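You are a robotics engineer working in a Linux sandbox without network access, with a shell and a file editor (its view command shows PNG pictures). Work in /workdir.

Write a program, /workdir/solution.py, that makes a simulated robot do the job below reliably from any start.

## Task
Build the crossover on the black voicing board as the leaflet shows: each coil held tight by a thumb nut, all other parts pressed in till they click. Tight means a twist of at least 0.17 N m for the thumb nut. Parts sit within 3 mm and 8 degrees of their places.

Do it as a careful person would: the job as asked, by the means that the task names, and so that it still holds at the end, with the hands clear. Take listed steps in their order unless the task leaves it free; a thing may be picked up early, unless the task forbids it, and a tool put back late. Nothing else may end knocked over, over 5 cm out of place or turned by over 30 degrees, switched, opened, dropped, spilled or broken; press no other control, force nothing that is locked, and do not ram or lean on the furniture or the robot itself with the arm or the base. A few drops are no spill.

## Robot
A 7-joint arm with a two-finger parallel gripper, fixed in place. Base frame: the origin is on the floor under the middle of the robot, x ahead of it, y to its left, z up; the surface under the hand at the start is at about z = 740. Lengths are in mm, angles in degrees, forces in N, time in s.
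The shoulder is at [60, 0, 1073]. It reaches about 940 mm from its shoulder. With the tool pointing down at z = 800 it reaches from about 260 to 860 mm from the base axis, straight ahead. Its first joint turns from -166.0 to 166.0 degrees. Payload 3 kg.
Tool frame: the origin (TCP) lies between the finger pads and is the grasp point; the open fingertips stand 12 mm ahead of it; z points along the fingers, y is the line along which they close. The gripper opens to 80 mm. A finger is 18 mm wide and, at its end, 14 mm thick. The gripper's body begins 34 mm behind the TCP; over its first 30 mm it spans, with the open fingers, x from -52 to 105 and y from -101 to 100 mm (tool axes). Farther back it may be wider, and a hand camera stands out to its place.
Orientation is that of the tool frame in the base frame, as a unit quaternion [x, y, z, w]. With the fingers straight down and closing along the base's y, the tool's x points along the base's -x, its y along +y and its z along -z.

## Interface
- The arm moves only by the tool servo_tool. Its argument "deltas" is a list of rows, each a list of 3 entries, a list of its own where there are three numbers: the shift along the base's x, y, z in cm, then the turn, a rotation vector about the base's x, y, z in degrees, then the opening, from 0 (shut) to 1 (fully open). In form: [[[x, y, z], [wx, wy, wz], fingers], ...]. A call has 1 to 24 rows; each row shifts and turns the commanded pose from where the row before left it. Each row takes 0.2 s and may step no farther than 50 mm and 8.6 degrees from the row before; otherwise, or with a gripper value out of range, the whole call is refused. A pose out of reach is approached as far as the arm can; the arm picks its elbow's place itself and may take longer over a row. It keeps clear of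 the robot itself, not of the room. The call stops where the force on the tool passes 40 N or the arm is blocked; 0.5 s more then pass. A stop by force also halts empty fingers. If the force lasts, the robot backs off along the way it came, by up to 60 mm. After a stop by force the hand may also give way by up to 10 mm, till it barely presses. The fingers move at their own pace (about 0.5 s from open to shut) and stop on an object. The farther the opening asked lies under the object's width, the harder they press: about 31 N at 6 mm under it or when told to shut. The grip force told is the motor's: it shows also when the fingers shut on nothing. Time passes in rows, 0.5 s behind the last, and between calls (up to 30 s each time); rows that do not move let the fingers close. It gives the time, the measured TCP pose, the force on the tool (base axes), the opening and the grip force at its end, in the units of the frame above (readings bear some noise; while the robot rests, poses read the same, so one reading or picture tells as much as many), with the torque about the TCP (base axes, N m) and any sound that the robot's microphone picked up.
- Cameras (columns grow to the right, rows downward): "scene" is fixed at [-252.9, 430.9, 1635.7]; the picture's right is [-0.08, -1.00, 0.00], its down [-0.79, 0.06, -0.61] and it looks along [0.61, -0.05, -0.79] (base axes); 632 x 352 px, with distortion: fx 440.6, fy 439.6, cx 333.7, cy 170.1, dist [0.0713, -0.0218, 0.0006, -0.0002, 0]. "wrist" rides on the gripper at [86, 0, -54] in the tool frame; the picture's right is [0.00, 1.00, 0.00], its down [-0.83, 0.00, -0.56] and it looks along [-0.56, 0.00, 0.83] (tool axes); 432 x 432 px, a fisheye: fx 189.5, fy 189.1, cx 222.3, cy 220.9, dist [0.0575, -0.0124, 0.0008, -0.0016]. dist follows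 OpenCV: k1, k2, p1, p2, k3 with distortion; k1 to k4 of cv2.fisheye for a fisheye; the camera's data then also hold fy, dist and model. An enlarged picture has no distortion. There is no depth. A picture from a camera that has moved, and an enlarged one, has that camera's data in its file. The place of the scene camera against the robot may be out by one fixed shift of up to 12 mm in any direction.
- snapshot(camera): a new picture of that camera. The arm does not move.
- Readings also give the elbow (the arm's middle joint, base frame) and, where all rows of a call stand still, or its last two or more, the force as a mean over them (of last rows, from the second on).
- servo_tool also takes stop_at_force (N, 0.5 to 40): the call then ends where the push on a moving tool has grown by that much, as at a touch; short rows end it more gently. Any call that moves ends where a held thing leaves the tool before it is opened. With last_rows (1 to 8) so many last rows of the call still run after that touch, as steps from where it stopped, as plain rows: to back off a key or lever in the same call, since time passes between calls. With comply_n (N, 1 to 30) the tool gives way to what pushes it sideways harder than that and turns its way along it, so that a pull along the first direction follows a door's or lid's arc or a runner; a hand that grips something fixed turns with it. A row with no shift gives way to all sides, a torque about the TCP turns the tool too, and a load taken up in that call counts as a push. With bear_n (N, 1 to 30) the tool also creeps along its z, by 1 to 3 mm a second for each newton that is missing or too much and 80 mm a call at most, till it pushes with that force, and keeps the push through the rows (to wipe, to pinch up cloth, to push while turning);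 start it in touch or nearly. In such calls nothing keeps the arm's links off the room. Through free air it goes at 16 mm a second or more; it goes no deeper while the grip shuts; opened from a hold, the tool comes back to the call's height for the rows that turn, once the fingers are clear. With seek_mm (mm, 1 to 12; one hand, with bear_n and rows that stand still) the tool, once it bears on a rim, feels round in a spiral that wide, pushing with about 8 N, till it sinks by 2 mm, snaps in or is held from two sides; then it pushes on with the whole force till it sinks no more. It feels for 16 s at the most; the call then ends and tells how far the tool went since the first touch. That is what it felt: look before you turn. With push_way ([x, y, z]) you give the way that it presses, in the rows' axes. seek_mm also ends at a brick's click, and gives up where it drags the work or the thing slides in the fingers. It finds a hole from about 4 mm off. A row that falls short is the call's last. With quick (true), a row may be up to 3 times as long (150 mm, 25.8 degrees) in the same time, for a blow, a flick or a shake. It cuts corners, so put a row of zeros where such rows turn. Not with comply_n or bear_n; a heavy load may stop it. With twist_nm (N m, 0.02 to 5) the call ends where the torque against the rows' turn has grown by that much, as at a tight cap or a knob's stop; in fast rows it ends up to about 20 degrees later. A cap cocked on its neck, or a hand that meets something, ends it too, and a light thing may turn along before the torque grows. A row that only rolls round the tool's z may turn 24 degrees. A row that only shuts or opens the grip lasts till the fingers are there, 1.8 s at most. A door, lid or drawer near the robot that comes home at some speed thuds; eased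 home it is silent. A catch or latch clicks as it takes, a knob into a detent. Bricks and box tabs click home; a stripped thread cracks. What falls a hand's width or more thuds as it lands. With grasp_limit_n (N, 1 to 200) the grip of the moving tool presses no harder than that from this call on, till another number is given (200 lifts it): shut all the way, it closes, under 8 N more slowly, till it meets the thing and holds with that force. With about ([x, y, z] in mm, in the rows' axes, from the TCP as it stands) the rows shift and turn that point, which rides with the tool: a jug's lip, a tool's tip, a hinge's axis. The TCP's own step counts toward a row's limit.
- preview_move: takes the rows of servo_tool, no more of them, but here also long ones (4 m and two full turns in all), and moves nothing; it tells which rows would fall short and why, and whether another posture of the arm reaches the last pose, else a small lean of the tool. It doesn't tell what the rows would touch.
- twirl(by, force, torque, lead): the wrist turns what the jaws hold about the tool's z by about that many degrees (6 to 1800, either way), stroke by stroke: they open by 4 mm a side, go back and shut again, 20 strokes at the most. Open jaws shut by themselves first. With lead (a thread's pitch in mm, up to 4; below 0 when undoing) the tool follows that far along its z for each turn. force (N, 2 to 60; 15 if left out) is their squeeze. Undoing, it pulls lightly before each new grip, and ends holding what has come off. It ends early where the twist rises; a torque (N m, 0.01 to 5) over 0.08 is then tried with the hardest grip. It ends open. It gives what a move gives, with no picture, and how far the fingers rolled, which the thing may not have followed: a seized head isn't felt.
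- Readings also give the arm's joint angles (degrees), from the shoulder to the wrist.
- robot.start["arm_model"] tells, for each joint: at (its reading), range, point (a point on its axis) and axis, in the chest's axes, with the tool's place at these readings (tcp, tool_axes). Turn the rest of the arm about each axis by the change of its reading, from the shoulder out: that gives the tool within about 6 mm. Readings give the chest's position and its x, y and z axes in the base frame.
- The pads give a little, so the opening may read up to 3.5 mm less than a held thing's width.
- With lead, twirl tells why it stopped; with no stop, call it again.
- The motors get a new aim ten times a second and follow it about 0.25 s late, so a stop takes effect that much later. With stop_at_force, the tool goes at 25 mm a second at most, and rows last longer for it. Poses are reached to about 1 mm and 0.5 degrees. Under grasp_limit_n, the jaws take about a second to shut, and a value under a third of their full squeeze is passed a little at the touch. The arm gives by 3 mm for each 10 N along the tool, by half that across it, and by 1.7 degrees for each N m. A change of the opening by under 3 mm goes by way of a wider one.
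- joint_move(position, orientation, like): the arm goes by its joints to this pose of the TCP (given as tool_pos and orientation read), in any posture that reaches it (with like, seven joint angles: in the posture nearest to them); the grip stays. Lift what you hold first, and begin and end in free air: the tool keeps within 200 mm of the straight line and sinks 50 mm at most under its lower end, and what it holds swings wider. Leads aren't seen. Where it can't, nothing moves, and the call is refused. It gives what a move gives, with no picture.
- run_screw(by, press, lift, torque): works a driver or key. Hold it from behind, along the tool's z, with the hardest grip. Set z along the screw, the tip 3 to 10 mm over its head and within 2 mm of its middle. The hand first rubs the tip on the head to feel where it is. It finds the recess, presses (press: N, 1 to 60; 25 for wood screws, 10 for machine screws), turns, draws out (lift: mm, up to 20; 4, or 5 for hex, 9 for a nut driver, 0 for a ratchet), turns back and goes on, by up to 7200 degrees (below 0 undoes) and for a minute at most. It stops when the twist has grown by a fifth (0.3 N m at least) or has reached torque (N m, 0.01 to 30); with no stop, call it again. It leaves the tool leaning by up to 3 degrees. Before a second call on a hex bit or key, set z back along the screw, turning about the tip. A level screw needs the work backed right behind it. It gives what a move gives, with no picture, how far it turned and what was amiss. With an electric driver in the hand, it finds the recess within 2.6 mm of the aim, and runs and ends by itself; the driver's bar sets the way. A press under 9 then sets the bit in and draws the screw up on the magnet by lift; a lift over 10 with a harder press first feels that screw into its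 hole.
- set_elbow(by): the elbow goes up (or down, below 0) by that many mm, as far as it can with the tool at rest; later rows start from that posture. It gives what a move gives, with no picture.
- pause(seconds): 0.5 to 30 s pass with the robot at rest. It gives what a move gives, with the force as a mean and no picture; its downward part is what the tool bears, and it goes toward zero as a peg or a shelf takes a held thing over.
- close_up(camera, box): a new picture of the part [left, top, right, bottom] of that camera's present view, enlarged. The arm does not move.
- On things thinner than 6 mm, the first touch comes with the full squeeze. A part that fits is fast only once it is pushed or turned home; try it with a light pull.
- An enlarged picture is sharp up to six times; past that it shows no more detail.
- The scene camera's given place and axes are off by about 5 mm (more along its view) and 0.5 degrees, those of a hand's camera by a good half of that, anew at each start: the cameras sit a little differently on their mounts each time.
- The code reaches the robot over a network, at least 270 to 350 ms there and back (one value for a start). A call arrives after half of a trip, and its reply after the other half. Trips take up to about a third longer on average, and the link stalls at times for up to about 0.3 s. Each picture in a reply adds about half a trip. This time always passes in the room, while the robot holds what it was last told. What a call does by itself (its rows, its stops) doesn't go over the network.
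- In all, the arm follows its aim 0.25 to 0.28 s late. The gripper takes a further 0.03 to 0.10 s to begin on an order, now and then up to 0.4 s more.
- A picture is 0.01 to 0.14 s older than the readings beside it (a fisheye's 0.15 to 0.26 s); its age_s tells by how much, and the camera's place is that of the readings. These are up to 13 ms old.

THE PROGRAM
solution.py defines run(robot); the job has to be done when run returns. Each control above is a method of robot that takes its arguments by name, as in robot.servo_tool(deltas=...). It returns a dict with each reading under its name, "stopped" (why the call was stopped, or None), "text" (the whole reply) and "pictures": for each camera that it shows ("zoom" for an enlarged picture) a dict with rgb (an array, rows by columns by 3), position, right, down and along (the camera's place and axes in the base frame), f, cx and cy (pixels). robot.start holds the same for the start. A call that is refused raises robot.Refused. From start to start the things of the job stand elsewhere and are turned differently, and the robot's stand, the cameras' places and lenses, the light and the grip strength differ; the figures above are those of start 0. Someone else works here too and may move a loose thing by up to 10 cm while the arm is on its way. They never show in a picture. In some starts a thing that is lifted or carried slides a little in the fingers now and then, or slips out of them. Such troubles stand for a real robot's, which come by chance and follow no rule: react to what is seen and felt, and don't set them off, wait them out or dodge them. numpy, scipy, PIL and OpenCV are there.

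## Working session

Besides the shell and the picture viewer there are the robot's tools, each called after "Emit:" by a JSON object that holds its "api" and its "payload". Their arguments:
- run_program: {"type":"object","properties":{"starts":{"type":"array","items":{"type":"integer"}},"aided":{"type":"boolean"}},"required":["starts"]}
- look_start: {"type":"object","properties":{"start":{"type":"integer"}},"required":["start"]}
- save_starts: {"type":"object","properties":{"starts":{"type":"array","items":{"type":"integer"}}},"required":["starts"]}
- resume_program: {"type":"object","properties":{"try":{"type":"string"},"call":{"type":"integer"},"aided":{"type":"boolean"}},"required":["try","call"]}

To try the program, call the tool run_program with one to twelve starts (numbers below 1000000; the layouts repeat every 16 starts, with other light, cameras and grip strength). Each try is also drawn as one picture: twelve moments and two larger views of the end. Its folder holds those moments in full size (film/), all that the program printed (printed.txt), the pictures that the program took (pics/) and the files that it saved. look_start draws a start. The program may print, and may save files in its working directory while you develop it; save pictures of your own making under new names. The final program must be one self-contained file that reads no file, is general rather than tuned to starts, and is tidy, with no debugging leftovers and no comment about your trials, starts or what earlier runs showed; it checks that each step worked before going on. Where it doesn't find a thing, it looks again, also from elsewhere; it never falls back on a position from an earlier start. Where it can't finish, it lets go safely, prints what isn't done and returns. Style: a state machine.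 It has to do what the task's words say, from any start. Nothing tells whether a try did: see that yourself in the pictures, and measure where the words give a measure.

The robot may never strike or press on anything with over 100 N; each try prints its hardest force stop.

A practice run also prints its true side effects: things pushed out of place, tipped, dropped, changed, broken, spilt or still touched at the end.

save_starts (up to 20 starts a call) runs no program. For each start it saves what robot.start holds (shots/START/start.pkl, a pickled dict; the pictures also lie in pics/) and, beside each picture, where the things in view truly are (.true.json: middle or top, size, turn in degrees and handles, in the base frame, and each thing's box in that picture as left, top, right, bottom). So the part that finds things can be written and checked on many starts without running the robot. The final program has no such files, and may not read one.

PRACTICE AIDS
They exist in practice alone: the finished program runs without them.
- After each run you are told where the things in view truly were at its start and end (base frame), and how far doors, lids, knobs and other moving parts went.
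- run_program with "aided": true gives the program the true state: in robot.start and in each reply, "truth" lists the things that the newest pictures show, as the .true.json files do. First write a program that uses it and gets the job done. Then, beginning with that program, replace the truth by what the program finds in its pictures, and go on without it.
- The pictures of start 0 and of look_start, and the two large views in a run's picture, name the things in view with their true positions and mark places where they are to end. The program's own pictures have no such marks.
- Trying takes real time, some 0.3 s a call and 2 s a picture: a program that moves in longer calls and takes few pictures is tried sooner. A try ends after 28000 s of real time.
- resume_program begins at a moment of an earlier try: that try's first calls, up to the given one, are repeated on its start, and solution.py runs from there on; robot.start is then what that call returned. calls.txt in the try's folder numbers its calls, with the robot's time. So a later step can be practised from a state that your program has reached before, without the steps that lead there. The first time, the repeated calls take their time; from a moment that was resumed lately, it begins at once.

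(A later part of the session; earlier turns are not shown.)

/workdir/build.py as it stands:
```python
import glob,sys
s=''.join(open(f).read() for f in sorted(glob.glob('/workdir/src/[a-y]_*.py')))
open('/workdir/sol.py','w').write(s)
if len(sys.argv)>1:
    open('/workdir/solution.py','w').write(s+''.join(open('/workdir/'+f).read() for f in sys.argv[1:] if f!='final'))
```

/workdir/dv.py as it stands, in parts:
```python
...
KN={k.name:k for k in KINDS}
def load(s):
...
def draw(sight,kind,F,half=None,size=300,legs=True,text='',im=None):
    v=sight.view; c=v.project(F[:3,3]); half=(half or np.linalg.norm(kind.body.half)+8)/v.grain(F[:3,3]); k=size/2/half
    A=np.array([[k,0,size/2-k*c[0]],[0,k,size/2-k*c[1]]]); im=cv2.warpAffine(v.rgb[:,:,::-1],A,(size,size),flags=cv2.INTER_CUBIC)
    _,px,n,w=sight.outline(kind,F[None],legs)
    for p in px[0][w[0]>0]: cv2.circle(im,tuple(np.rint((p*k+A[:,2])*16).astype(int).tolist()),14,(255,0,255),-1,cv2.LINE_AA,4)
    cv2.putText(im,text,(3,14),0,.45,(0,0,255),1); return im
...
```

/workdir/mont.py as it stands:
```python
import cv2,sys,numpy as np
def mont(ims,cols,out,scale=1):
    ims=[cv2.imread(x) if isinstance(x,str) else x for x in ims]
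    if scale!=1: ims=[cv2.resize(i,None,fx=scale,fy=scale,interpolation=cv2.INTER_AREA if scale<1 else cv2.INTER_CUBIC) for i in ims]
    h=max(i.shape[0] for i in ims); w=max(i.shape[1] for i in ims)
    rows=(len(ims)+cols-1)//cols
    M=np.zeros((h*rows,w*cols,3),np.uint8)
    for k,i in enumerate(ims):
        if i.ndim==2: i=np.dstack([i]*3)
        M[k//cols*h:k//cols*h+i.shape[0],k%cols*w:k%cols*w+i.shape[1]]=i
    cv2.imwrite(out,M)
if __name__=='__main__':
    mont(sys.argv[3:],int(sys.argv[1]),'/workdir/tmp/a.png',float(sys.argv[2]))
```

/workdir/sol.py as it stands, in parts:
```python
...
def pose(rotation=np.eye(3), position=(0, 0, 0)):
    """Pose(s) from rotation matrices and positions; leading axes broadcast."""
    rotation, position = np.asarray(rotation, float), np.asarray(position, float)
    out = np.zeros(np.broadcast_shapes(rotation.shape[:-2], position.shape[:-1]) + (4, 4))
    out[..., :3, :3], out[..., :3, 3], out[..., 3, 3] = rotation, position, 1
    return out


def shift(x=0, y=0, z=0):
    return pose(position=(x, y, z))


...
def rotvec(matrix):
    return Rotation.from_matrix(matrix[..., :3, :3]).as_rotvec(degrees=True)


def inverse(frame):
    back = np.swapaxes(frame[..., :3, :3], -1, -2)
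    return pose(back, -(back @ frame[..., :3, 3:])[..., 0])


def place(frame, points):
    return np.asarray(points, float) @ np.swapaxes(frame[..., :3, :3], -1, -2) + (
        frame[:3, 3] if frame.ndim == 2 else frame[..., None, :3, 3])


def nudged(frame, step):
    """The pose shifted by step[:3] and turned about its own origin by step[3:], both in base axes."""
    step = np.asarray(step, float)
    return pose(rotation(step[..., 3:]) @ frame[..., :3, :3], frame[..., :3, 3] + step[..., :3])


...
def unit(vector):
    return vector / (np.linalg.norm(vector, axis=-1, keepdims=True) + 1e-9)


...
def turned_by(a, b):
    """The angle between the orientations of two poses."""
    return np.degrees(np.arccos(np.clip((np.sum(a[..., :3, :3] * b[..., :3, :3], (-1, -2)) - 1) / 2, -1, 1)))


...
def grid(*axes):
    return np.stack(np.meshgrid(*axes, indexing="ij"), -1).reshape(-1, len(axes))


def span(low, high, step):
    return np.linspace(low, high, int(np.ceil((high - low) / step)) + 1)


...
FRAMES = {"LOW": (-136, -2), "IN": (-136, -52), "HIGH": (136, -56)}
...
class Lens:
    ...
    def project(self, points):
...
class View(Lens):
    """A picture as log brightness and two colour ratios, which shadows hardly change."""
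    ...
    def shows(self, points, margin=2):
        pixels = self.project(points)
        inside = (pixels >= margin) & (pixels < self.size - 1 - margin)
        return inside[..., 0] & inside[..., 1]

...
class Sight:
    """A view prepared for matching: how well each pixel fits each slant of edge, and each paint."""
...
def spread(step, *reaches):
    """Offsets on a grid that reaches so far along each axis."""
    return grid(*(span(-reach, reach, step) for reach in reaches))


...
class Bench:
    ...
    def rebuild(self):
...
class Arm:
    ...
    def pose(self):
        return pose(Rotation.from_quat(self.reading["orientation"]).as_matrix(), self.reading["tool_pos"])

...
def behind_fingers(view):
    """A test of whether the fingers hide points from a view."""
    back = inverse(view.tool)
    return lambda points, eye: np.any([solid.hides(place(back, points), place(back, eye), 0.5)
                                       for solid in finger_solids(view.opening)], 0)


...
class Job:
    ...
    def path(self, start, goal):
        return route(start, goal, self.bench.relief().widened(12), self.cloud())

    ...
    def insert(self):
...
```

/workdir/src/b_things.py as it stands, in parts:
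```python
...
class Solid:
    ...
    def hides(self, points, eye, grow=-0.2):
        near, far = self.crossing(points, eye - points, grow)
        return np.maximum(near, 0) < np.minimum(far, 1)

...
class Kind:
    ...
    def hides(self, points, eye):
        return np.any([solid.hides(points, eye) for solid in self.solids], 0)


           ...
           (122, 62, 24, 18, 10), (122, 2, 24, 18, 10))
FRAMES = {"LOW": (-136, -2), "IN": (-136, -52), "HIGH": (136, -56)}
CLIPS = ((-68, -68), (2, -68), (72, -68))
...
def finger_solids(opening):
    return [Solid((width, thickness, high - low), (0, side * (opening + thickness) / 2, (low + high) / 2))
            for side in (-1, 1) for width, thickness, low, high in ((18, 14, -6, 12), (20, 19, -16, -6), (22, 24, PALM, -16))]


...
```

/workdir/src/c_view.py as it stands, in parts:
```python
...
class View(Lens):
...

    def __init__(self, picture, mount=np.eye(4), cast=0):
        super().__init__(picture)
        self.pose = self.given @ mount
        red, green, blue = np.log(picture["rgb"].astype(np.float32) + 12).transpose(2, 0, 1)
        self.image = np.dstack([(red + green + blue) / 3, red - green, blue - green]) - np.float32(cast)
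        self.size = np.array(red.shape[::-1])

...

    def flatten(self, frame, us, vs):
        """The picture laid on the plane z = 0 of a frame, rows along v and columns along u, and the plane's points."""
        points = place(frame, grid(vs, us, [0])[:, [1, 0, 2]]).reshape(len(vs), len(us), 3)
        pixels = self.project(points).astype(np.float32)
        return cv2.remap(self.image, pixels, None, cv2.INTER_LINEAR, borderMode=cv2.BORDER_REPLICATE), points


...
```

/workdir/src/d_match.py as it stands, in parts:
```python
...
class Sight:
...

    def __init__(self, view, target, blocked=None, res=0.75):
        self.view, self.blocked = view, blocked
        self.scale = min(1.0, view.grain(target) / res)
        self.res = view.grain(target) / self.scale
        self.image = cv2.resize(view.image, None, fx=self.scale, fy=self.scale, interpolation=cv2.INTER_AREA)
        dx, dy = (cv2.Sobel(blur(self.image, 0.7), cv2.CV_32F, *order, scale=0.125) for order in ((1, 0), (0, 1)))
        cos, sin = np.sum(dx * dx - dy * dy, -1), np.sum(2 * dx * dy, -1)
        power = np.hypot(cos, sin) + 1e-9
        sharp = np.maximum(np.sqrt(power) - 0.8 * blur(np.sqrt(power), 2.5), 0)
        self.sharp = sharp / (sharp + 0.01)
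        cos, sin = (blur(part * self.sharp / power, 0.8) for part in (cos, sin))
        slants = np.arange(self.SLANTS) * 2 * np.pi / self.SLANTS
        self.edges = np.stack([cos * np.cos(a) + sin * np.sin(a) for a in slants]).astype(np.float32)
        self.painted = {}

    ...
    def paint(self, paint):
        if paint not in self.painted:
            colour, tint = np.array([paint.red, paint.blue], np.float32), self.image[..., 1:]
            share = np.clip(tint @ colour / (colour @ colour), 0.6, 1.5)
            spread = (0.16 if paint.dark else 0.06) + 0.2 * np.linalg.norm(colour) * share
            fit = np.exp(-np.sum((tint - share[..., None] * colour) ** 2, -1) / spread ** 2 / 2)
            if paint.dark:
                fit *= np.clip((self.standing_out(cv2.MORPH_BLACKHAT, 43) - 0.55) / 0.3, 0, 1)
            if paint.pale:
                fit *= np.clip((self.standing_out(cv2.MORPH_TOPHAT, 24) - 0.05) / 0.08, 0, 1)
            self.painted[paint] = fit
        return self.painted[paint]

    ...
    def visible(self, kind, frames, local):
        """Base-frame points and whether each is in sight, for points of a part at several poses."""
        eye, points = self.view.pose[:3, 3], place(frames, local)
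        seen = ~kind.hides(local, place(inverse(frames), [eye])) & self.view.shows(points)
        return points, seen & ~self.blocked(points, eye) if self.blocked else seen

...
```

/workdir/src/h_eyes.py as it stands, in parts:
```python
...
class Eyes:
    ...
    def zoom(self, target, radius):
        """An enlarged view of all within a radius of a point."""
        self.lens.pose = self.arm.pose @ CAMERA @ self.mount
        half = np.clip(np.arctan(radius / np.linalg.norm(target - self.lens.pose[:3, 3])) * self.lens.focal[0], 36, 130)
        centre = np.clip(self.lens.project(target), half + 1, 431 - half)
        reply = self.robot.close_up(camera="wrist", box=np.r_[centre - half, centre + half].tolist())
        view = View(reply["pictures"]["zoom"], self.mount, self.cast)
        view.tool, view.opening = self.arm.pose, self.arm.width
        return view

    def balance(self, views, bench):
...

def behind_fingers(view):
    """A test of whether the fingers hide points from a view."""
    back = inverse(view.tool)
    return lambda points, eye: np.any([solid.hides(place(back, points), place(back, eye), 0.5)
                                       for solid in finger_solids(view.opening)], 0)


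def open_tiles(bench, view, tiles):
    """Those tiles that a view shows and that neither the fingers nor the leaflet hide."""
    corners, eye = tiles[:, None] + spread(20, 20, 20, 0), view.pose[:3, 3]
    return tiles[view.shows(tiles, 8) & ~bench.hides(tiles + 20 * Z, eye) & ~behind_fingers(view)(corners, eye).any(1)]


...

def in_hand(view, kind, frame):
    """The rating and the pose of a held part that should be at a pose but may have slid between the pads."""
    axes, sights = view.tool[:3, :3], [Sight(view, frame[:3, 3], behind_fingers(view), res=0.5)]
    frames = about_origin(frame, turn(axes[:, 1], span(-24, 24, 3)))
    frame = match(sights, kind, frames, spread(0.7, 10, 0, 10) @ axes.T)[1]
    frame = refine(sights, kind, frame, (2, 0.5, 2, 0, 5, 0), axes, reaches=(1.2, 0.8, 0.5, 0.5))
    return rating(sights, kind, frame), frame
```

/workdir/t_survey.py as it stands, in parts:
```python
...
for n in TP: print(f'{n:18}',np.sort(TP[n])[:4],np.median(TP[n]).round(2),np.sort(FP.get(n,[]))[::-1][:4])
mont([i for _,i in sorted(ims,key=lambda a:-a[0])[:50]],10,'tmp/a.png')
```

```bash
cd /workdir; cut -c1-210 runs/021_start0/log.txt
```

```text
> locate_board t=0
    board [363.35 398.87 758.  ] -45.0 0.72
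    board [358.14 384.84 758.  ] -45.0 0.71
> calibrate t=11
    cal [360.88 381.81 757.52] -45.03 [-2.54 -2.22 -5.65] [ 0.01  0.24 -0.15] 0.058 3s
> survey t=62
    leaflet [-22.6  166.79 -18.  ] yaw 3.5 tilt 60.0 1.3 11s
    scan [10, 11, 12, 13, 14, 15, 16, 17] orange  0.81, thumb n 0.76, thumb n 0.73, termina 0.73, yellow  0.69, red cap 0.68, blue ca 0.68, termina 0.68, termina 0.64, cream c 0.61, grey co 0.59, round c 0.56, 
> inspect t=109
    scan [18, 19] white r 0.43, termina 0.22, white r 0.15 1s
    locate white resistor 0.43 [ 221.36 -150.15  -12.  ] yaw 149.7 tilt 0.0 [411.1  119.09 745.52] 0s
    way fit 12.0 [-0. -0.  8.] [ 370.75   18.74 -319.48   85.9     0.      0.01] [ 433.27   61.8  -297.48   73.17    0.     -0.  ] 1s
> pick t=147
pick: the fingers closed to 0.0 mm on the white resistor
> recover t=164
> inspect t=167
    scan [20, 21] thumb n 0.68, white r 0.46 1s
    locate white resistor 0.45 [ -63.79 -163.62  -12.  ] yaw 69.5 tilt 0.0 [200.04 311.3  745.52] 0s
    way fit 12.0 [-0. -0.  8.] [ 341.35   65.78 -319.48  -41.33    0.     -0.  ] [ 433.27   61.8  -297.48   73.17    0.     -0.  ] 1s
> pick t=180
    w 11.4 grip [-0.04 -0.    8.08]
> carry t=197
    hand 22 0.26 [-9.15  0.1   7.18] [ 0. -0. -0.]
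> insert t=202
      servo 3 [ 0.18 -0.05 16.5 ] [0.16 0.1  0.26] F [-0.6, 0.4, 0.2] w 11.4   
      servo 3 [ 0.25 -0.13 12.2 ] [ 0.09 -0.37  0.26] F [0.1, -0.4, 0.6] w 11.4   
      servo 10 [ 0.67 -0.27  6.  ] [ 0.09 -0.37  0.26] F [0.8, 0.1, -0.3] w 11.4   stopped in row 7: the force on the tool changed by as much as was aske
      servo 8 bear_n=14 [-0.25 -0.06  0.  ] [ 0.13 -0.26  0.11] F [1.38, -0.03, 10.05] w 11.4 snap  
      servo 1 [-0.18 -0.13  0.  ] [ 0.18 -0.16  0.11] F [0.06, 0.01, 0.33] w 22.3   
      servo 6 [263.8 382.  800.8] F [0.7, -0.7, 0.2] w 22.3   
R1: the white resistor is in place
> inspect t=215
    scan [23, 24] green r 0.57, white r 0.16, white r 0.15 2s
    locate green resistor 0.58 [-124.01  126.96  -12.  ] yaw 174.5 tilt 0.0 [363.06 559.28 745.52] 0s
    way aside [-320.65 -160.    -12.  ] yaw -75.0 tilt 0.0 56.0 [-0. -0.  8.] [ 636.11   61.55 -319.48  -22.08    0.      0.  ] [ 497.11   94.49 -319.48   55.51   -0.      0.  ] 8s
> pick t=229
    w 55.2 grip [ 0.22 -0.    8.38]
> carry t=260
    hand 25 0.45 [-4.1  -0.07  3.9 ] [-0.   -4.42  0.  ]
> set_down t=265
      servo 3 [-1.04  1.22  7.2 ] [ 0.1  -0.11  0.45] F [-0.1, 0.2, 0.2] w 55.2   
      servo 2 [ 0.72 -0.12  8.2 ] [-0.    0.4  -0.16] F [0.5, -0.4, -0.3] w 55.2   
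      servo 2 [-0.62 -0.05  7.9 ] [-0.01 -0.08 -0.16] F [-0.4, 0.0, 0.0] w 55.2   
      servo 8 [-0.05  0.52  1.  ] [ 0.1  -0.11 -0.16] F [0.1, -0.1, 0.2] w 55.2   stopped in row 6: the force on the tool changed by as much as was aske
      servo 1 [ 0.51 -0.19  0.8 ] [ 0.1  -0.11 -0.16] F [0.32, 0.09, 0.22] w 66.1   
      servo 6 [ 21.6 495.9 786.5] F [0.5, 0.3, -0.3] w 66.1   
> inspect t=275
    scan [26, 27] thumb n 0.71, green r 0.56, white r 0.15 1s
    locate green resistor 0.57 [-320.34 -159.36  -12.  ] yaw 104.5 tilt 0.0 [ 21.74 495.81 745.52] 0s
    way fit 12.0 [-0. -0.  8.] [ 497.29   94.41 -319.48  145.1     0.     -0.  ] [ 418.4    52.59 -297.48   82.38    0.     -0.  ] 1s
> pick t=289
    w 11.1 grip [-0.04 -0.    8.38]
> carry t=311
    hand 28 0.14 [-7.54  0.09  6.24] [ 0.    0.24 -0.  ]
> insert t=317
      servo 3 [-0.    1.39 16.9 ] [ 0.11 -0.04 -0.15] F [-0.3, 0.0, -0.3] w 11.1   
      servo 2 [-0.07 -0.09 17.8 ] [ 0.11 -0.04 -0.15] F [0.0, -0.5, -2.2] w 11.1   
      servo 2 [ 0.42 -0.87 17.7 ] [-0.36  0.03  0.36] F [0.3, 0.4, -0.9] w 11.1   
      servo 2 [ 0.14 -0.16 16.6 ] [ 0.11 -0.04 -0.15] F [-0.4, -0.6, -0.1] w 11.1   
      servo 3 [ 0.56  0.26 12.  ] [ 0.11 -0.04 -0.15] F [0.3, -0.6, -0.1] w 11.1   
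      servo 2 [-0.5  -0.66 12.2 ] [ 0.11 -0.04  0.36] F [0.3, 0.5, -0.1] w 11.1   
      servo 2 [ 0.92  0.19 11.9 ] [-0.36  0.03 -0.15] F [-0.3, -0.1, 0.2] w 11.1   
      servo 2 [-0.15  0.4  12.2 ] [ 0.11 -0.04 -0.15] F [-0.5, -0.6, -0.2] w 11.1   
      servo 10 [-1.28  0.12  6.8 ] [ 0.11 -0.04 -0.15] F [0.1, -0.8, 1.3] w 11.1   stopped in row 6: the force on the tool changed by as much as was aske
      servo 8 bear_n=8 seek_mm=4 [-0.29 -0.3   0.7 ] [ 0.11 -0.04  0.11] F [-0.84, -1.24, 6.66] w 11.1 snap  stopped in row 8: it sank and bears again, or is held from two sides; 
      servo 1 [-0.29 -0.3   0.7 ] [ 0.11 -0.04  0.11] F [0.03, 0.13, -0.37] w 22.5   
      servo 6 [312.4 330.8 807.3] F [-0.3, -0.1, -0.4] w 22.5   
R2: the green resistor is in place
> inspect t=339
    scan [29, 30] white r 0.35 1s
the white resistor is not where it was
> search t=355
    scan [31, 32] termina 0.61, round c 0.59, termina 0.55, white r 0.40, white r 0.14 2s
> inspect t=372
    scan [33, 34] termina 0.55, white r 0.46 1s
    locate terminal block 0.54 [ 308.22 -114.23   -6.  ] yaw 63.4 tilt 0.0 [497.9   83.02 751.52] 0s
    locate white resistor 0.49 [ 318.86 -151.73  -12.  ] yaw 149.9 tilt 0.0 [478.89  48.99 745.52] 0s
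    way fit 12.0 [-0. -0.  8.] [ 421.75    6.67 -319.48   98.21   -0.      0.01] [ 414.96   42.96 -297.48   92.01    0.     -0.  ] 1s
> pick t=388
    w 11.0 grip [ 0.5  -0.    8.37]
> carry t=404
    hand 35 0.23 [-9.17  0.08  6.6 ] [-0.   -0.05  0.  ]
> insert t=408
      servo 3 [-0.48  0.86 16.3 ] [ 0.35  0.15 -0.15] F [-0.1, -0.7, -0.5] w 11.0   
      servo 2 [ 0.58  0.09 17.3 ] [-0.19 -0.25 -0.15] F [-0.3, -0.6, 0.1] w 11.0   
      servo 3 [ 0.16  0.23 12.  ] [-0.12  0.22  0.36] F [0.7, 0.3, 0.1] w 11.0   
      servo 10 [0.37 0.58 6.6 ] [-0.12  0.22  0.36] F [0.0, -0.6, 0.7] w 11.0   stopped in row 6: the force on the tool changed by as much as was aske
      servo 8 bear_n=8 seek_mm=4 [-0.27 -0.06 -0.5 ] [-0.1  -0.04  0.  ] F [-0.58, -0.21, 6.54] w 11.0 snap  stopped in row 8: it sank and bears again, or is held from two sides; 
      servo 1 [-0.27 -0.06 -0.5 ] [-0.1  -0.04  0.  ] F [0.1, -0.03, 0.15] w 22.1   
      servo 6 [362.9 284.1 805.1] F [-0.4, 0.1, 0.4] w 22.1   
R3: the white resistor is in place
> inspect t=425
    scan [36, 37] termina 0.68, yellow  0.30, orange  0.18 1s
    locate terminal block 0.64 [400.93 -28.9   -6.  ] yaw 177.8 tilt 0.0 [623.79  77.74 751.52] 0s
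    way fit 22.0 [-0. -0. 12.] [ 569.13    7.85 -309.48   34.96   -0.      0.  ] [ 518.18   66.89 -291.48  -21.92    0.     -0.  ] 1s
> pick t=442
    w 21.3 grip [-0.22 -0.   11.68]
> carry t=459
    hand 38 0.45 [-7.82  0.12  6.4 ] [-0.    3.41  0.  ]
> insert t=466
      servo 3 [-0.24  0.53 17.1 ] [-0.17 -0.19 -0.41] F [-0.1, 0.0, 0.6] w 20.9   
      servo 2 [ 0.26 -0.25 18.1 ] [-0.11 -0.04  0.06] F [0.1, -0.3, 0.4] w 20.9   
      servo 2 [ 0.4  -0.11 17.3 ] [0.48 0.33 0.06] F [1.2, 0.1, 0.0] w 20.9   
      servo 3 [ 0.47  1.23 12.  ] [-0.17 -0.19  0.06] F [-0.7, 0.3, 0.2] w 20.9   
      servo 2 [-0.1  -0.18 12.1 ] [-0.17 -0.19  0.06] F [0.4, -0.3, 0.4] w 20.9   
      servo 10 [-0.52 -0.04  7.  ] [-0.17 -0.19  0.06] F [-0.4, -1.2, 0.2] w 20.9   stopped in row 5: the force on the tool changed by as much as was aske
      servo 8 bear_n=8 seek_mm=4 [-0.24 -0.04  0.  ] [0.02 0.26 0.16] F [-0.93, -1.25, 4.52] w 20.9 snap  stopped in row 7: it sank and bears again, or is held from two sides; 
      servo 1 [-0.17  0.03  0.  ] [0.02 0.26 0.16] F [0.38, 0.32, -0.1] w 32.2   
      servo 6 [263.5 476.4 811.6] F [-0.1, 0.3, -0.5] w 32.2   
LOW: the terminal block is in place
> inspect t=481
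    scan [39, 40] termina 0.54 1s
    locate terminal block 0.55 [177.26 -49.12  -6.  ] yaw 165.9 tilt 0.0 [451.41 221.69 751.52] 0s
    way fit 14.0 [-4. -0. 12.] [ 449.94   29.02 -309.48   91.83   -0.      0.01] [ 470.54   68.72 -291.48   66.26    0.     -0.  ] 1s
> pick t=494
    w 13.2 grip [-3.65 -0.   12.07]
> carry t=513
    hand 41 0.18 [-9.93  0.08  6.8 ] [-0.   0.3 -0. ]
> insert t=519
      servo 3 [ 0.11 -0.04 17.4 ] [-0.13  0.23  0.  ] F [0.1, -0.3, -0.8] w 13.2   
      servo 3 [-0.81  0.46 11.7 ] [ 0.38 -0.35  0.  ] F [-0.9, -0.2, 0.3] w 13.2   
      servo 2 [-0.31 -0.32 11.6 ] [-0.13  0.23  0.  ] F [-0.3, -0.6, 0.0] w 13.2   
      servo 10 [-0.17 -0.32  8.8 ] [-0.02  0.19  0.  ] F [-0.6, -0.2, 1.5] w 13.2   stopped in row 5: the force on the tool changed by as much as was aske
      servo 8 bear_n=8 seek_mm=4 [ 0.04  1.87 -0.  ] [ 0.22  0.46 -0.36] F [1.57, 1.06, 5.11] w 13.2 snap  stopped in row 8: it sank and bears again, or is held from two sides; 
      servo 1 [ 0.11  1.8  -0.1 ] [ 0.22  0.46 -0.36] F [0.06, 0.37, 0.21] w 24.3   
      servo 6 [231.8 439.5 811.7] F [1.0, -0.3, 0.7] w 24.3   
IN: the terminal block is in place
> inspect t=533
    scan [42, 43] termina 0.59 0s
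    locate terminal block 0.57 [ 308.33 -114.25   -6.  ] yaw 63.5 tilt 0.0 [497.97  82.93 751.52] 0s
    way fit 14.0 [-0. -0. 12.] [ 445.75   10.72 -309.48    7.72    0.01    0.  ] [ 433.88   34.54 -291.48  100.43    0.     -0.  ] 1s
> pick t=548
    w 13.4 grip [ 0.24 -0.   11.58]
> carry t=564
    hand 44 0.17 [-9.    0.18  6.32] [0.   2.03 0.  ]
> insert t=570
      servo 3 [-0.16  0.14 17.3 ] [ 0.18  0.15 -0.15] F [0.3, 0.5, 0.1] w 13.4   
      servo 3 [-0.37 -0.07 11.7 ] [ 0.18  0.15 -0.1 ] F [-0.1, 0.5, 0.0] w 13.4   
      servo 10 [ 0.12 -0.14 -0.2 ] [ 0.12  0.3  -0.1 ] F [-1.9, 1.7, -2.1] w 13.4 snap  stopped in row 10: the force on the tool changed by as much as was ask
      servo 1 [ 0.55 -0.14  0.2 ] [ 0.18  0.15 -0.1 ] F [-0.28, 0.16, -0.37] w 24.4   
      servo 6 [416.3 245.9 811.4] F [0.7, 0.2, 0.7] w 24.4   
HIGH: the terminal block is in place
> inspect t=580
    scan [45, 46] cream c 0.62 0s
    locate cream coil 0.58 [-334.39  106.1    -5.  ] yaw 45.9 tilt 0.0 [199.62 693.37 752.53] 0s
    way fit 56.0 [-0. -0.  2.] [ 707.28   78.62 -318.47   12.28    0.     -0.01] [ 567.37   61.93 -300.48   43.04    0.     -0.  ] 1s
> pick t=593
    w 55.9 grip [ 0.04 -0.    2.37]
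> carry t=609
    hand 47 0.16 [-9.55  0.01  6.34] [-0.   -0.59  0.  ]
> insert t=613
      servo 3 [-0.52  1.09 46.  ] [ 0.09 -0.07 -0.02] F [1.4, -0.3, -1.7] w 55.9   
      servo 2 [-0.23 -0.46 46.8 ] [-0.32 -0.04  0.23] F [0.2, -0.2, -2.0] w 55.9   
      servo 3 [ 0.61  0.39 42.3 ] [-0.16 -0.02  0.23] F [1.2, 0.6, -2.3] w 55.9   
      servo 2 [ 0.97  0.32 40.7 ] [ 0.34 -0.12 -0.27] F [-0.4, 0.6, -1.8] w 55.9   
      servo 2 [-0.23 -0.46 42.2 ] [-0.16 -0.02 -0.18] F [0.2, -0.2, -2.4] w 55.9   
      servo 2 [ 0.47  0.39 41.8 ] [-0.16 -0.02  0.23] F [0.5, -0.5, -1.5] w 55.9   
      servo 24 [ 0.12 -0.39 26.4 ] [-0.16 -0.02  0.23] F [0.6, -0.7, -1.5] w 55.9   stopped in row 13: the force on the tool changed by as much as was ask
insert: the cream coil does not go in
> recover t=625
> finish t=625
not done: cream coil at L1
not done: orange coil at L2
not done: grey coil at L3
not done: thumb nut at L1
not done: thumb nut at L2
not done: thumb nut at L3
not done: red capacitor at C1
not done: blue capacitor at C2
not done: yellow capacitor at C3
not done: round capacitor at C4
not done: round capacitor at C5
```

```bash
cd /workdir; cat > rv.py <<'E'
from dv import *
import glob
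class Run:
    def __init__(s,name):
        s.dir=glob.glob(f'/workdir/runs/{name}')[0]; s.d=d=pickle.load(open(s.dir+'/data.pkl','rb')); s.B=d['board']; s.events=d['events']; s.c={}
    def view(s,n):
        if n not in s.c:
            x=s.d['views'][n]; v=View(x['pic'],s.d['mount'],s.d['cast']); v.tool=x['tool']; v.opening=x['opening']; v.rgb=x['pic']['rgb']; s.c[n]=v
        return s.c[n]
    def ev(s,tag): return [e for e in s.events if e['tag']==tag]
    def bench(s):
        b=Bench(s.B); b.leaflet=s.d['leaflet']; b.rebuild(); return b
def flat(v,F,hu,hv,res):
    P=place(F,grid(np.arange(hv,-hv-res/2,-res),np.arange(-hu,hu+res/2,res),[0])[:,[1,0,2]]); n=len(np.arange(-hu,hu+res/2,res))
    return cv2.remap(v.rgb[:,:,::-1],v.project(P).reshape(-1,n,2).astype(np.float32),None,cv2.INTER_CUBIC)
E
cat > /tmp/q.py <<'E'
import sys; sys.path.insert(0,'/workdir')
from rv import *
R=Run('021_start0'); ims=[]
for e in R.ev('hand'):
    v=R.view(e['views'][0]); k=KN[e['kind']]; ims.append(draw(Sight(v,e['start'][:3,3],behind_fingers(v)),k,e['start'],half=38,size=380))
row=[]
for name,(u,w) in FRAMES.items():
    acc=[]
    for n in R.ev('cal')[0]['views']:
        v=R.view(n); F=R.B@shift(u,w,9)
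        if v.shows(place(F,spread(20,20,20,0))).all(): acc.append(flat(v,F,19,19,0.1))
    im=np.clip(np.mean(acc,0)*1.6,0,255).astype(np.uint8)
    for a,b in((14,10),(11.5,7.5)): cv2.rectangle(im,(int(190-a*10),int(190-b*10)),(int(190+a*10),int(190+b*10)),(255,0,255),1)
    cv2.putText(im,f'{name} {len(acc)}',(3,14),0,.5,(0,0,255),1); ims.append(im)
mont(ims,4,'tmp/a.png')
E
python3 /tmp/q.py
```

```text
(no output)
```

View /workdir/tmp/a.png

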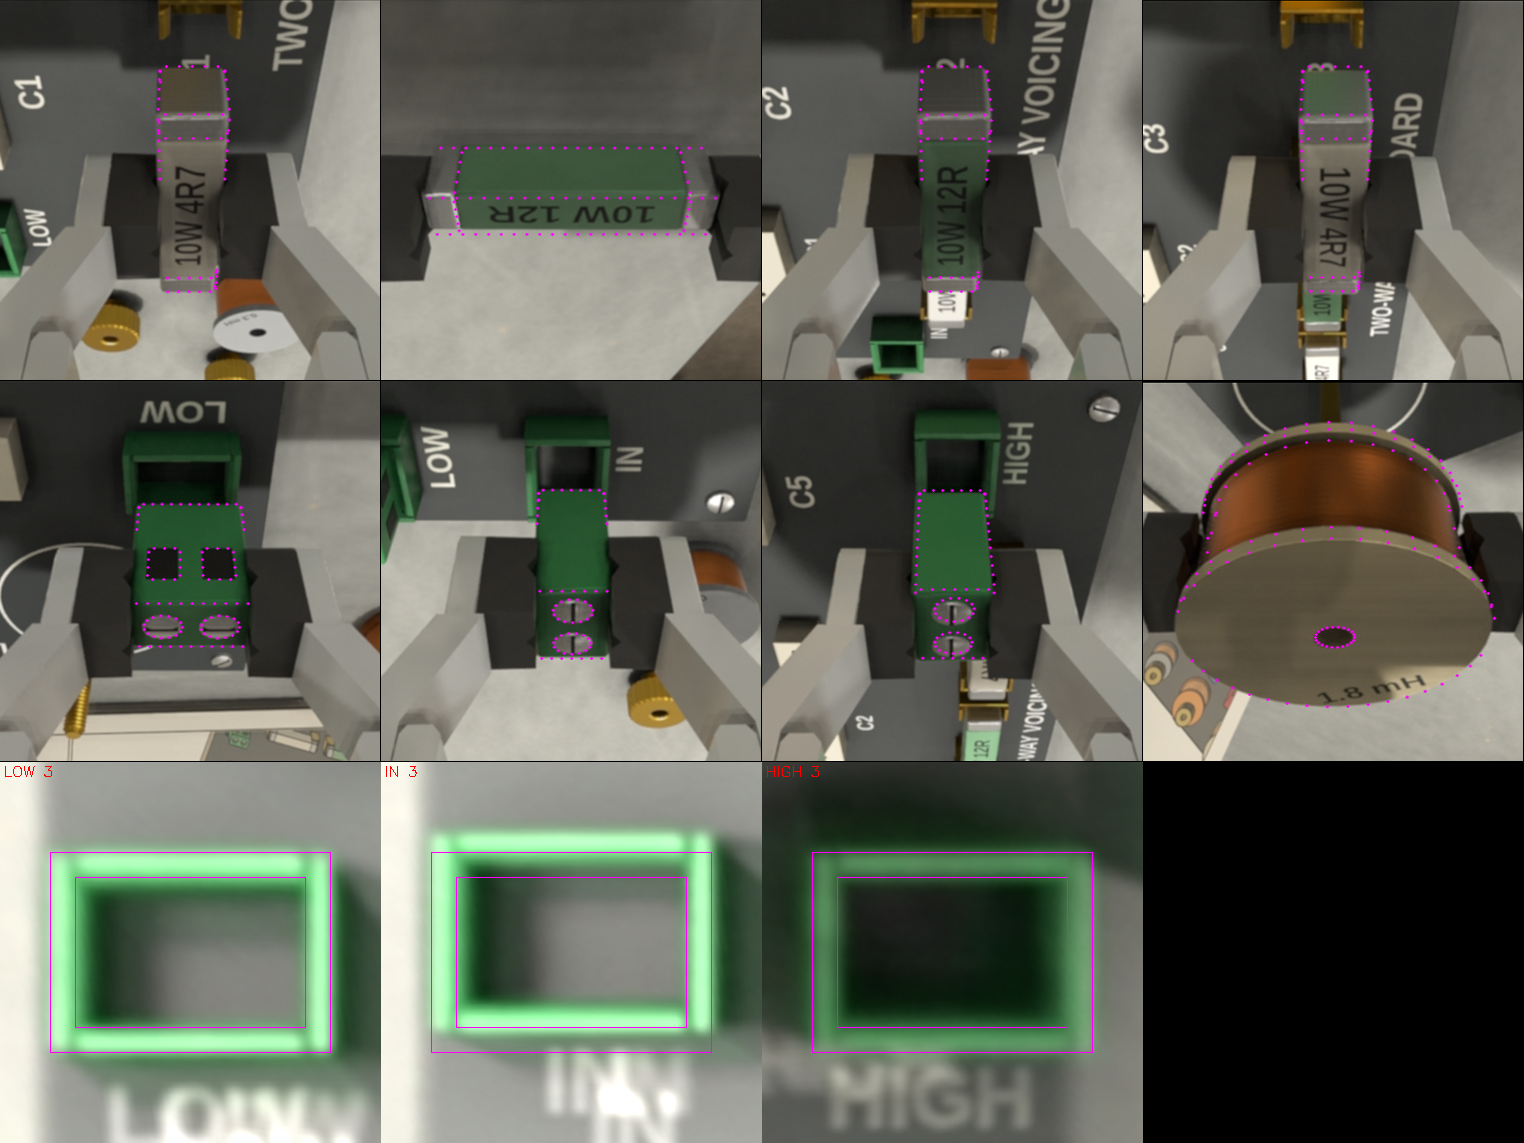

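```bash
cd /workdir; cat > /tmp/q.py <<'E'
import sys; sys.path.insert(0,'/workdir')
from rv import *
ims=[]
for s in (20,22,25,27,28,30):
    d,B=load(s)
    for (u,w,z,a,b) in [(-136,-50,9,14,10),(-136,-2,9,14,10),(136,-56,9,14,10),(-68-26,-68,13,5,10),(-68+26,-68,13,5,10),(2-26,-68,13,5,10),(72+26,-68,13,5,10)]:
        acc=[]
        for x in d['data']:
            v=x['view']; F=B@shift(u,w,z)
            if x['tag']=='cal' and v.shows(place(F,spread(20,20,20,0))).all(): acc.append(flat(v,F,19,15,0.2))
        im=np.clip(np.mean(acc,0)*1.3,0,255).astype(np.uint8)
        cv2.rectangle(im,(int(95-a*5),int(75-b*5)),(int(95+a*5),int(75+b*5)),(255,0,255),1); ims.append(im)
mont(ims,7,'tmp/a.png')
E
python3 /tmp/q.py
python3 - <<'E'
s=open('/workdir/src/b_things.py').read()
s=s.replace('"IN": (-136, -52)','"IN": (-136, -50)')
open('/workdir/src/b_things.py','w').write(s)
s=open('/workdir/src/c_view.py').read()
s=s.replace('''    def __init__(self, picture, mount=np.eye(4), cast=0):
        super().__init__(picture)
        self.pose = self.given @ mount''','''    def __init__(self, picture, mount=np.eye(4), cast=0, tool=None, opening=None):
        super().__init__(picture)
        self.pose, self.tool, self.opening = self.given @ mount, tool, opening''')
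s=s.replace('''    def flatten(self''','''    def behind_fingers(self, points):
        back = inverse(self.tool)
        points, eye = place(back, points), place(back, self.pose[:3, 3])
        return np.any([solid.hides(points, eye, -0.8) for solid in finger_solids(self.opening)], 0)

    def flatten(self''')
open('/workdir/src/c_view.py','w').write(s)
s=open('/workdir/src/d_match.py').read()
s=s.replace('''blocked=None, res=0.75):
        self.view, self.blocked = view, blocked''','''res=0.75, held=False):
        self.view, self.held = view, held''')
s=s.replace("seen & ~self.blocked(points, eye) if self.blocked else seen","seen & ~self.view.behind_fingers(points) if self.held else seen")
s=s.replace("if paint.dark:\n                fit","if paint.dark and not self.held:\n                fit").replace("if paint.pale:","if paint.pale and not self.held:")
open('/workdir/src/d_match.py','w').write(s)
s=open('/workdir/src/h_eyes.py').read()
i=s.index('def behind_fingers'); j=s.index('def open_tiles')
s=s[:i]+s[j:]
s=s.replace("~behind_fingers(view)(corners, eye)","~view.behind_fingers(corners)")
s=s.replace('''        view = View(reply["pictures"]["zoom"], self.mount, self.cast)
        view.tool, view.opening = self.arm.pose, self.arm.width
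        return view
''','''        return View(reply["pictures"]["zoom"], self.mount, self.cast, self.arm.pose, self.arm.width)
''')
i=s.index('def in_hand')
s=s[:i]+'''def in_hand(view, kind, frame):
    """The rating and the pose of a held part that should be at a pose but may have slid between the pads."""
    sight, across = Sight(view, frame[:3, 3], 0.5, held=True), view.tool[:3, 1]
    along = unit(np.cross(across, np.cross(frame[:3, 3] - view.pose[:3, 3], across)))
    offsets = spread(0.5, 14, 0.5) @ np.array([np.cross(across, along), across])

    def best(start, turns, depths):
        steps = grid(turns, depths)
        frames = nudged(start, np.c_[steps[:, 1:] * along, steps[:, :1] * across])
        moved = np.linalg.norm(frames[:, None, :3, 3] + offsets - frame[:3, 3], axis=-1) + turned_by(frames, frame)[:, None] / 3
        scores = sight.scores(kind, frames, offsets) / (1 + moved / 100)
        index, offset = np.unravel_index(scores.argmax(), scores.shape)
        return scores.max(), pose(position=offsets[offset]) @ frames[index]

    kept = sight.scores(kind, frame[None], offsets[np.linalg.norm(offsets, axis=1) < 0.8]).max()
    score, slid = best(best(frame, span(-40, 40, 4), span(-12, 12, 2))[1], span(-3, 3, 1), span(-2, 2, 0.5))
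    return (score, slid) if score > 1.25 * kept + 0.02 else (kept, frame)
'''
open('/workdir/src/h_eyes.py','w').write(s)
E
python3 build.py; cat > t_hand.py <<'E'
from rv import *
rng=np.random.default_rng(0)
for name in sys.argv[1:]:
  R=Run(name)
  for e in R.ev('hand'):
    v=R.view(e['views'][0]); k=KN[e['kind']]; T=inverse(v.tool); out=[]
    for step in ([0]*6,[0,0,-1.5,0,0,0],[0,0,-4,0,0,0],[3,0,0,0,0,0],[0,0,-3,0,10,0],[-3,0,2,0,0,0]):
        F=v.tool@nudged(T@e['start'],step); t0=time.time(); sc,G=in_hand(v,k,F); D=(T@G)[:3,3]-(T@e['start'])[:3,3]
        out.append(f"{sc:.2f} {D[0]:4.1f} {D[2]:4.1f} {rotvec(T@G@inverse(T@e['start']))[1]:3.0f}")
    print(f'{k.name[:12]:12}',' | '.join(out),f'{time.time()-t0:.1f}s')
E
python3 t_hand.py 021_start0
```

```text
white resist 0.49  0.0  0.0   0 | 0.40  0.0 -1.5   0 | 0.47  0.0 -0.4   0 | 0.46 -1.0  0.5   0 | 0.46 -0.1 -0.5  -0 | 0.42 -3.0  2.0   0 0.2s
green resist 0.45  0.0  0.0  -0 | 0.56 -0.9  1.6  -3 | 0.54 -1.1  1.6  -5 | 0.56 -0.8  1.6  -1 | 0.54 -0.9  1.9  -2 | 0.48 -3.0  2.0  -0 0.2s
green resist 0.46  0.0  0.0  -0 | 0.47  0.2 -0.4   2 | 0.47  0.7 -0.3  -0 | 0.47  0.9 -0.3  -0 | 0.42 -1.9  1.3  -1 | 0.41 -3.0  2.0  -0 0.2s
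white resist 0.54  0.0  0.0   0 | 0.52 -0.0 -1.5   0 | 0.51  0.0 -0.4   0 | 0.52 -0.5 -0.5   0 | 0.48 -3.0  1.5  -1 | 0.40 -3.0  2.0   0 0.2s
terminal blo 0.64  0.0  0.0  -0 | 0.62 -2.2  1.4  -1 | 0.60 -1.2  1.2   1 | 0.62 -0.6  0.3  -0 | 0.61 -0.2  0.2   0 | 0.59 -3.0  2.0  -0 0.3s
terminal blo 0.62 -0.0  0.0   0 | 0.62  0.5  0.0   1 | 0.61 -1.7  1.4   1 | 0.61  0.5  0.0   1 | 0.59 -0.6  0.5   1 | 0.57 -3.0  2.0   0 0.3s
terminal blo 0.61 -0.0  0.0   0 | 0.62  0.0 -1.5   0 | 0.60 -0.3 -0.1   1 | 0.60  1.8 -1.6   2 | 0.60  0.4 -0.8   1 | 0.55 -3.0  2.0   0 0.3s
cream coil   0.60  0.0  0.0   0 | 0.57 -0.3 -0.1   0 | 0.57 -0.3  0.3   0 | 0.56 -0.3  0.4   0 | 0.54 -0.4  0.2  -0 | 0.58 -0.5  0.4   0 0.4s
```

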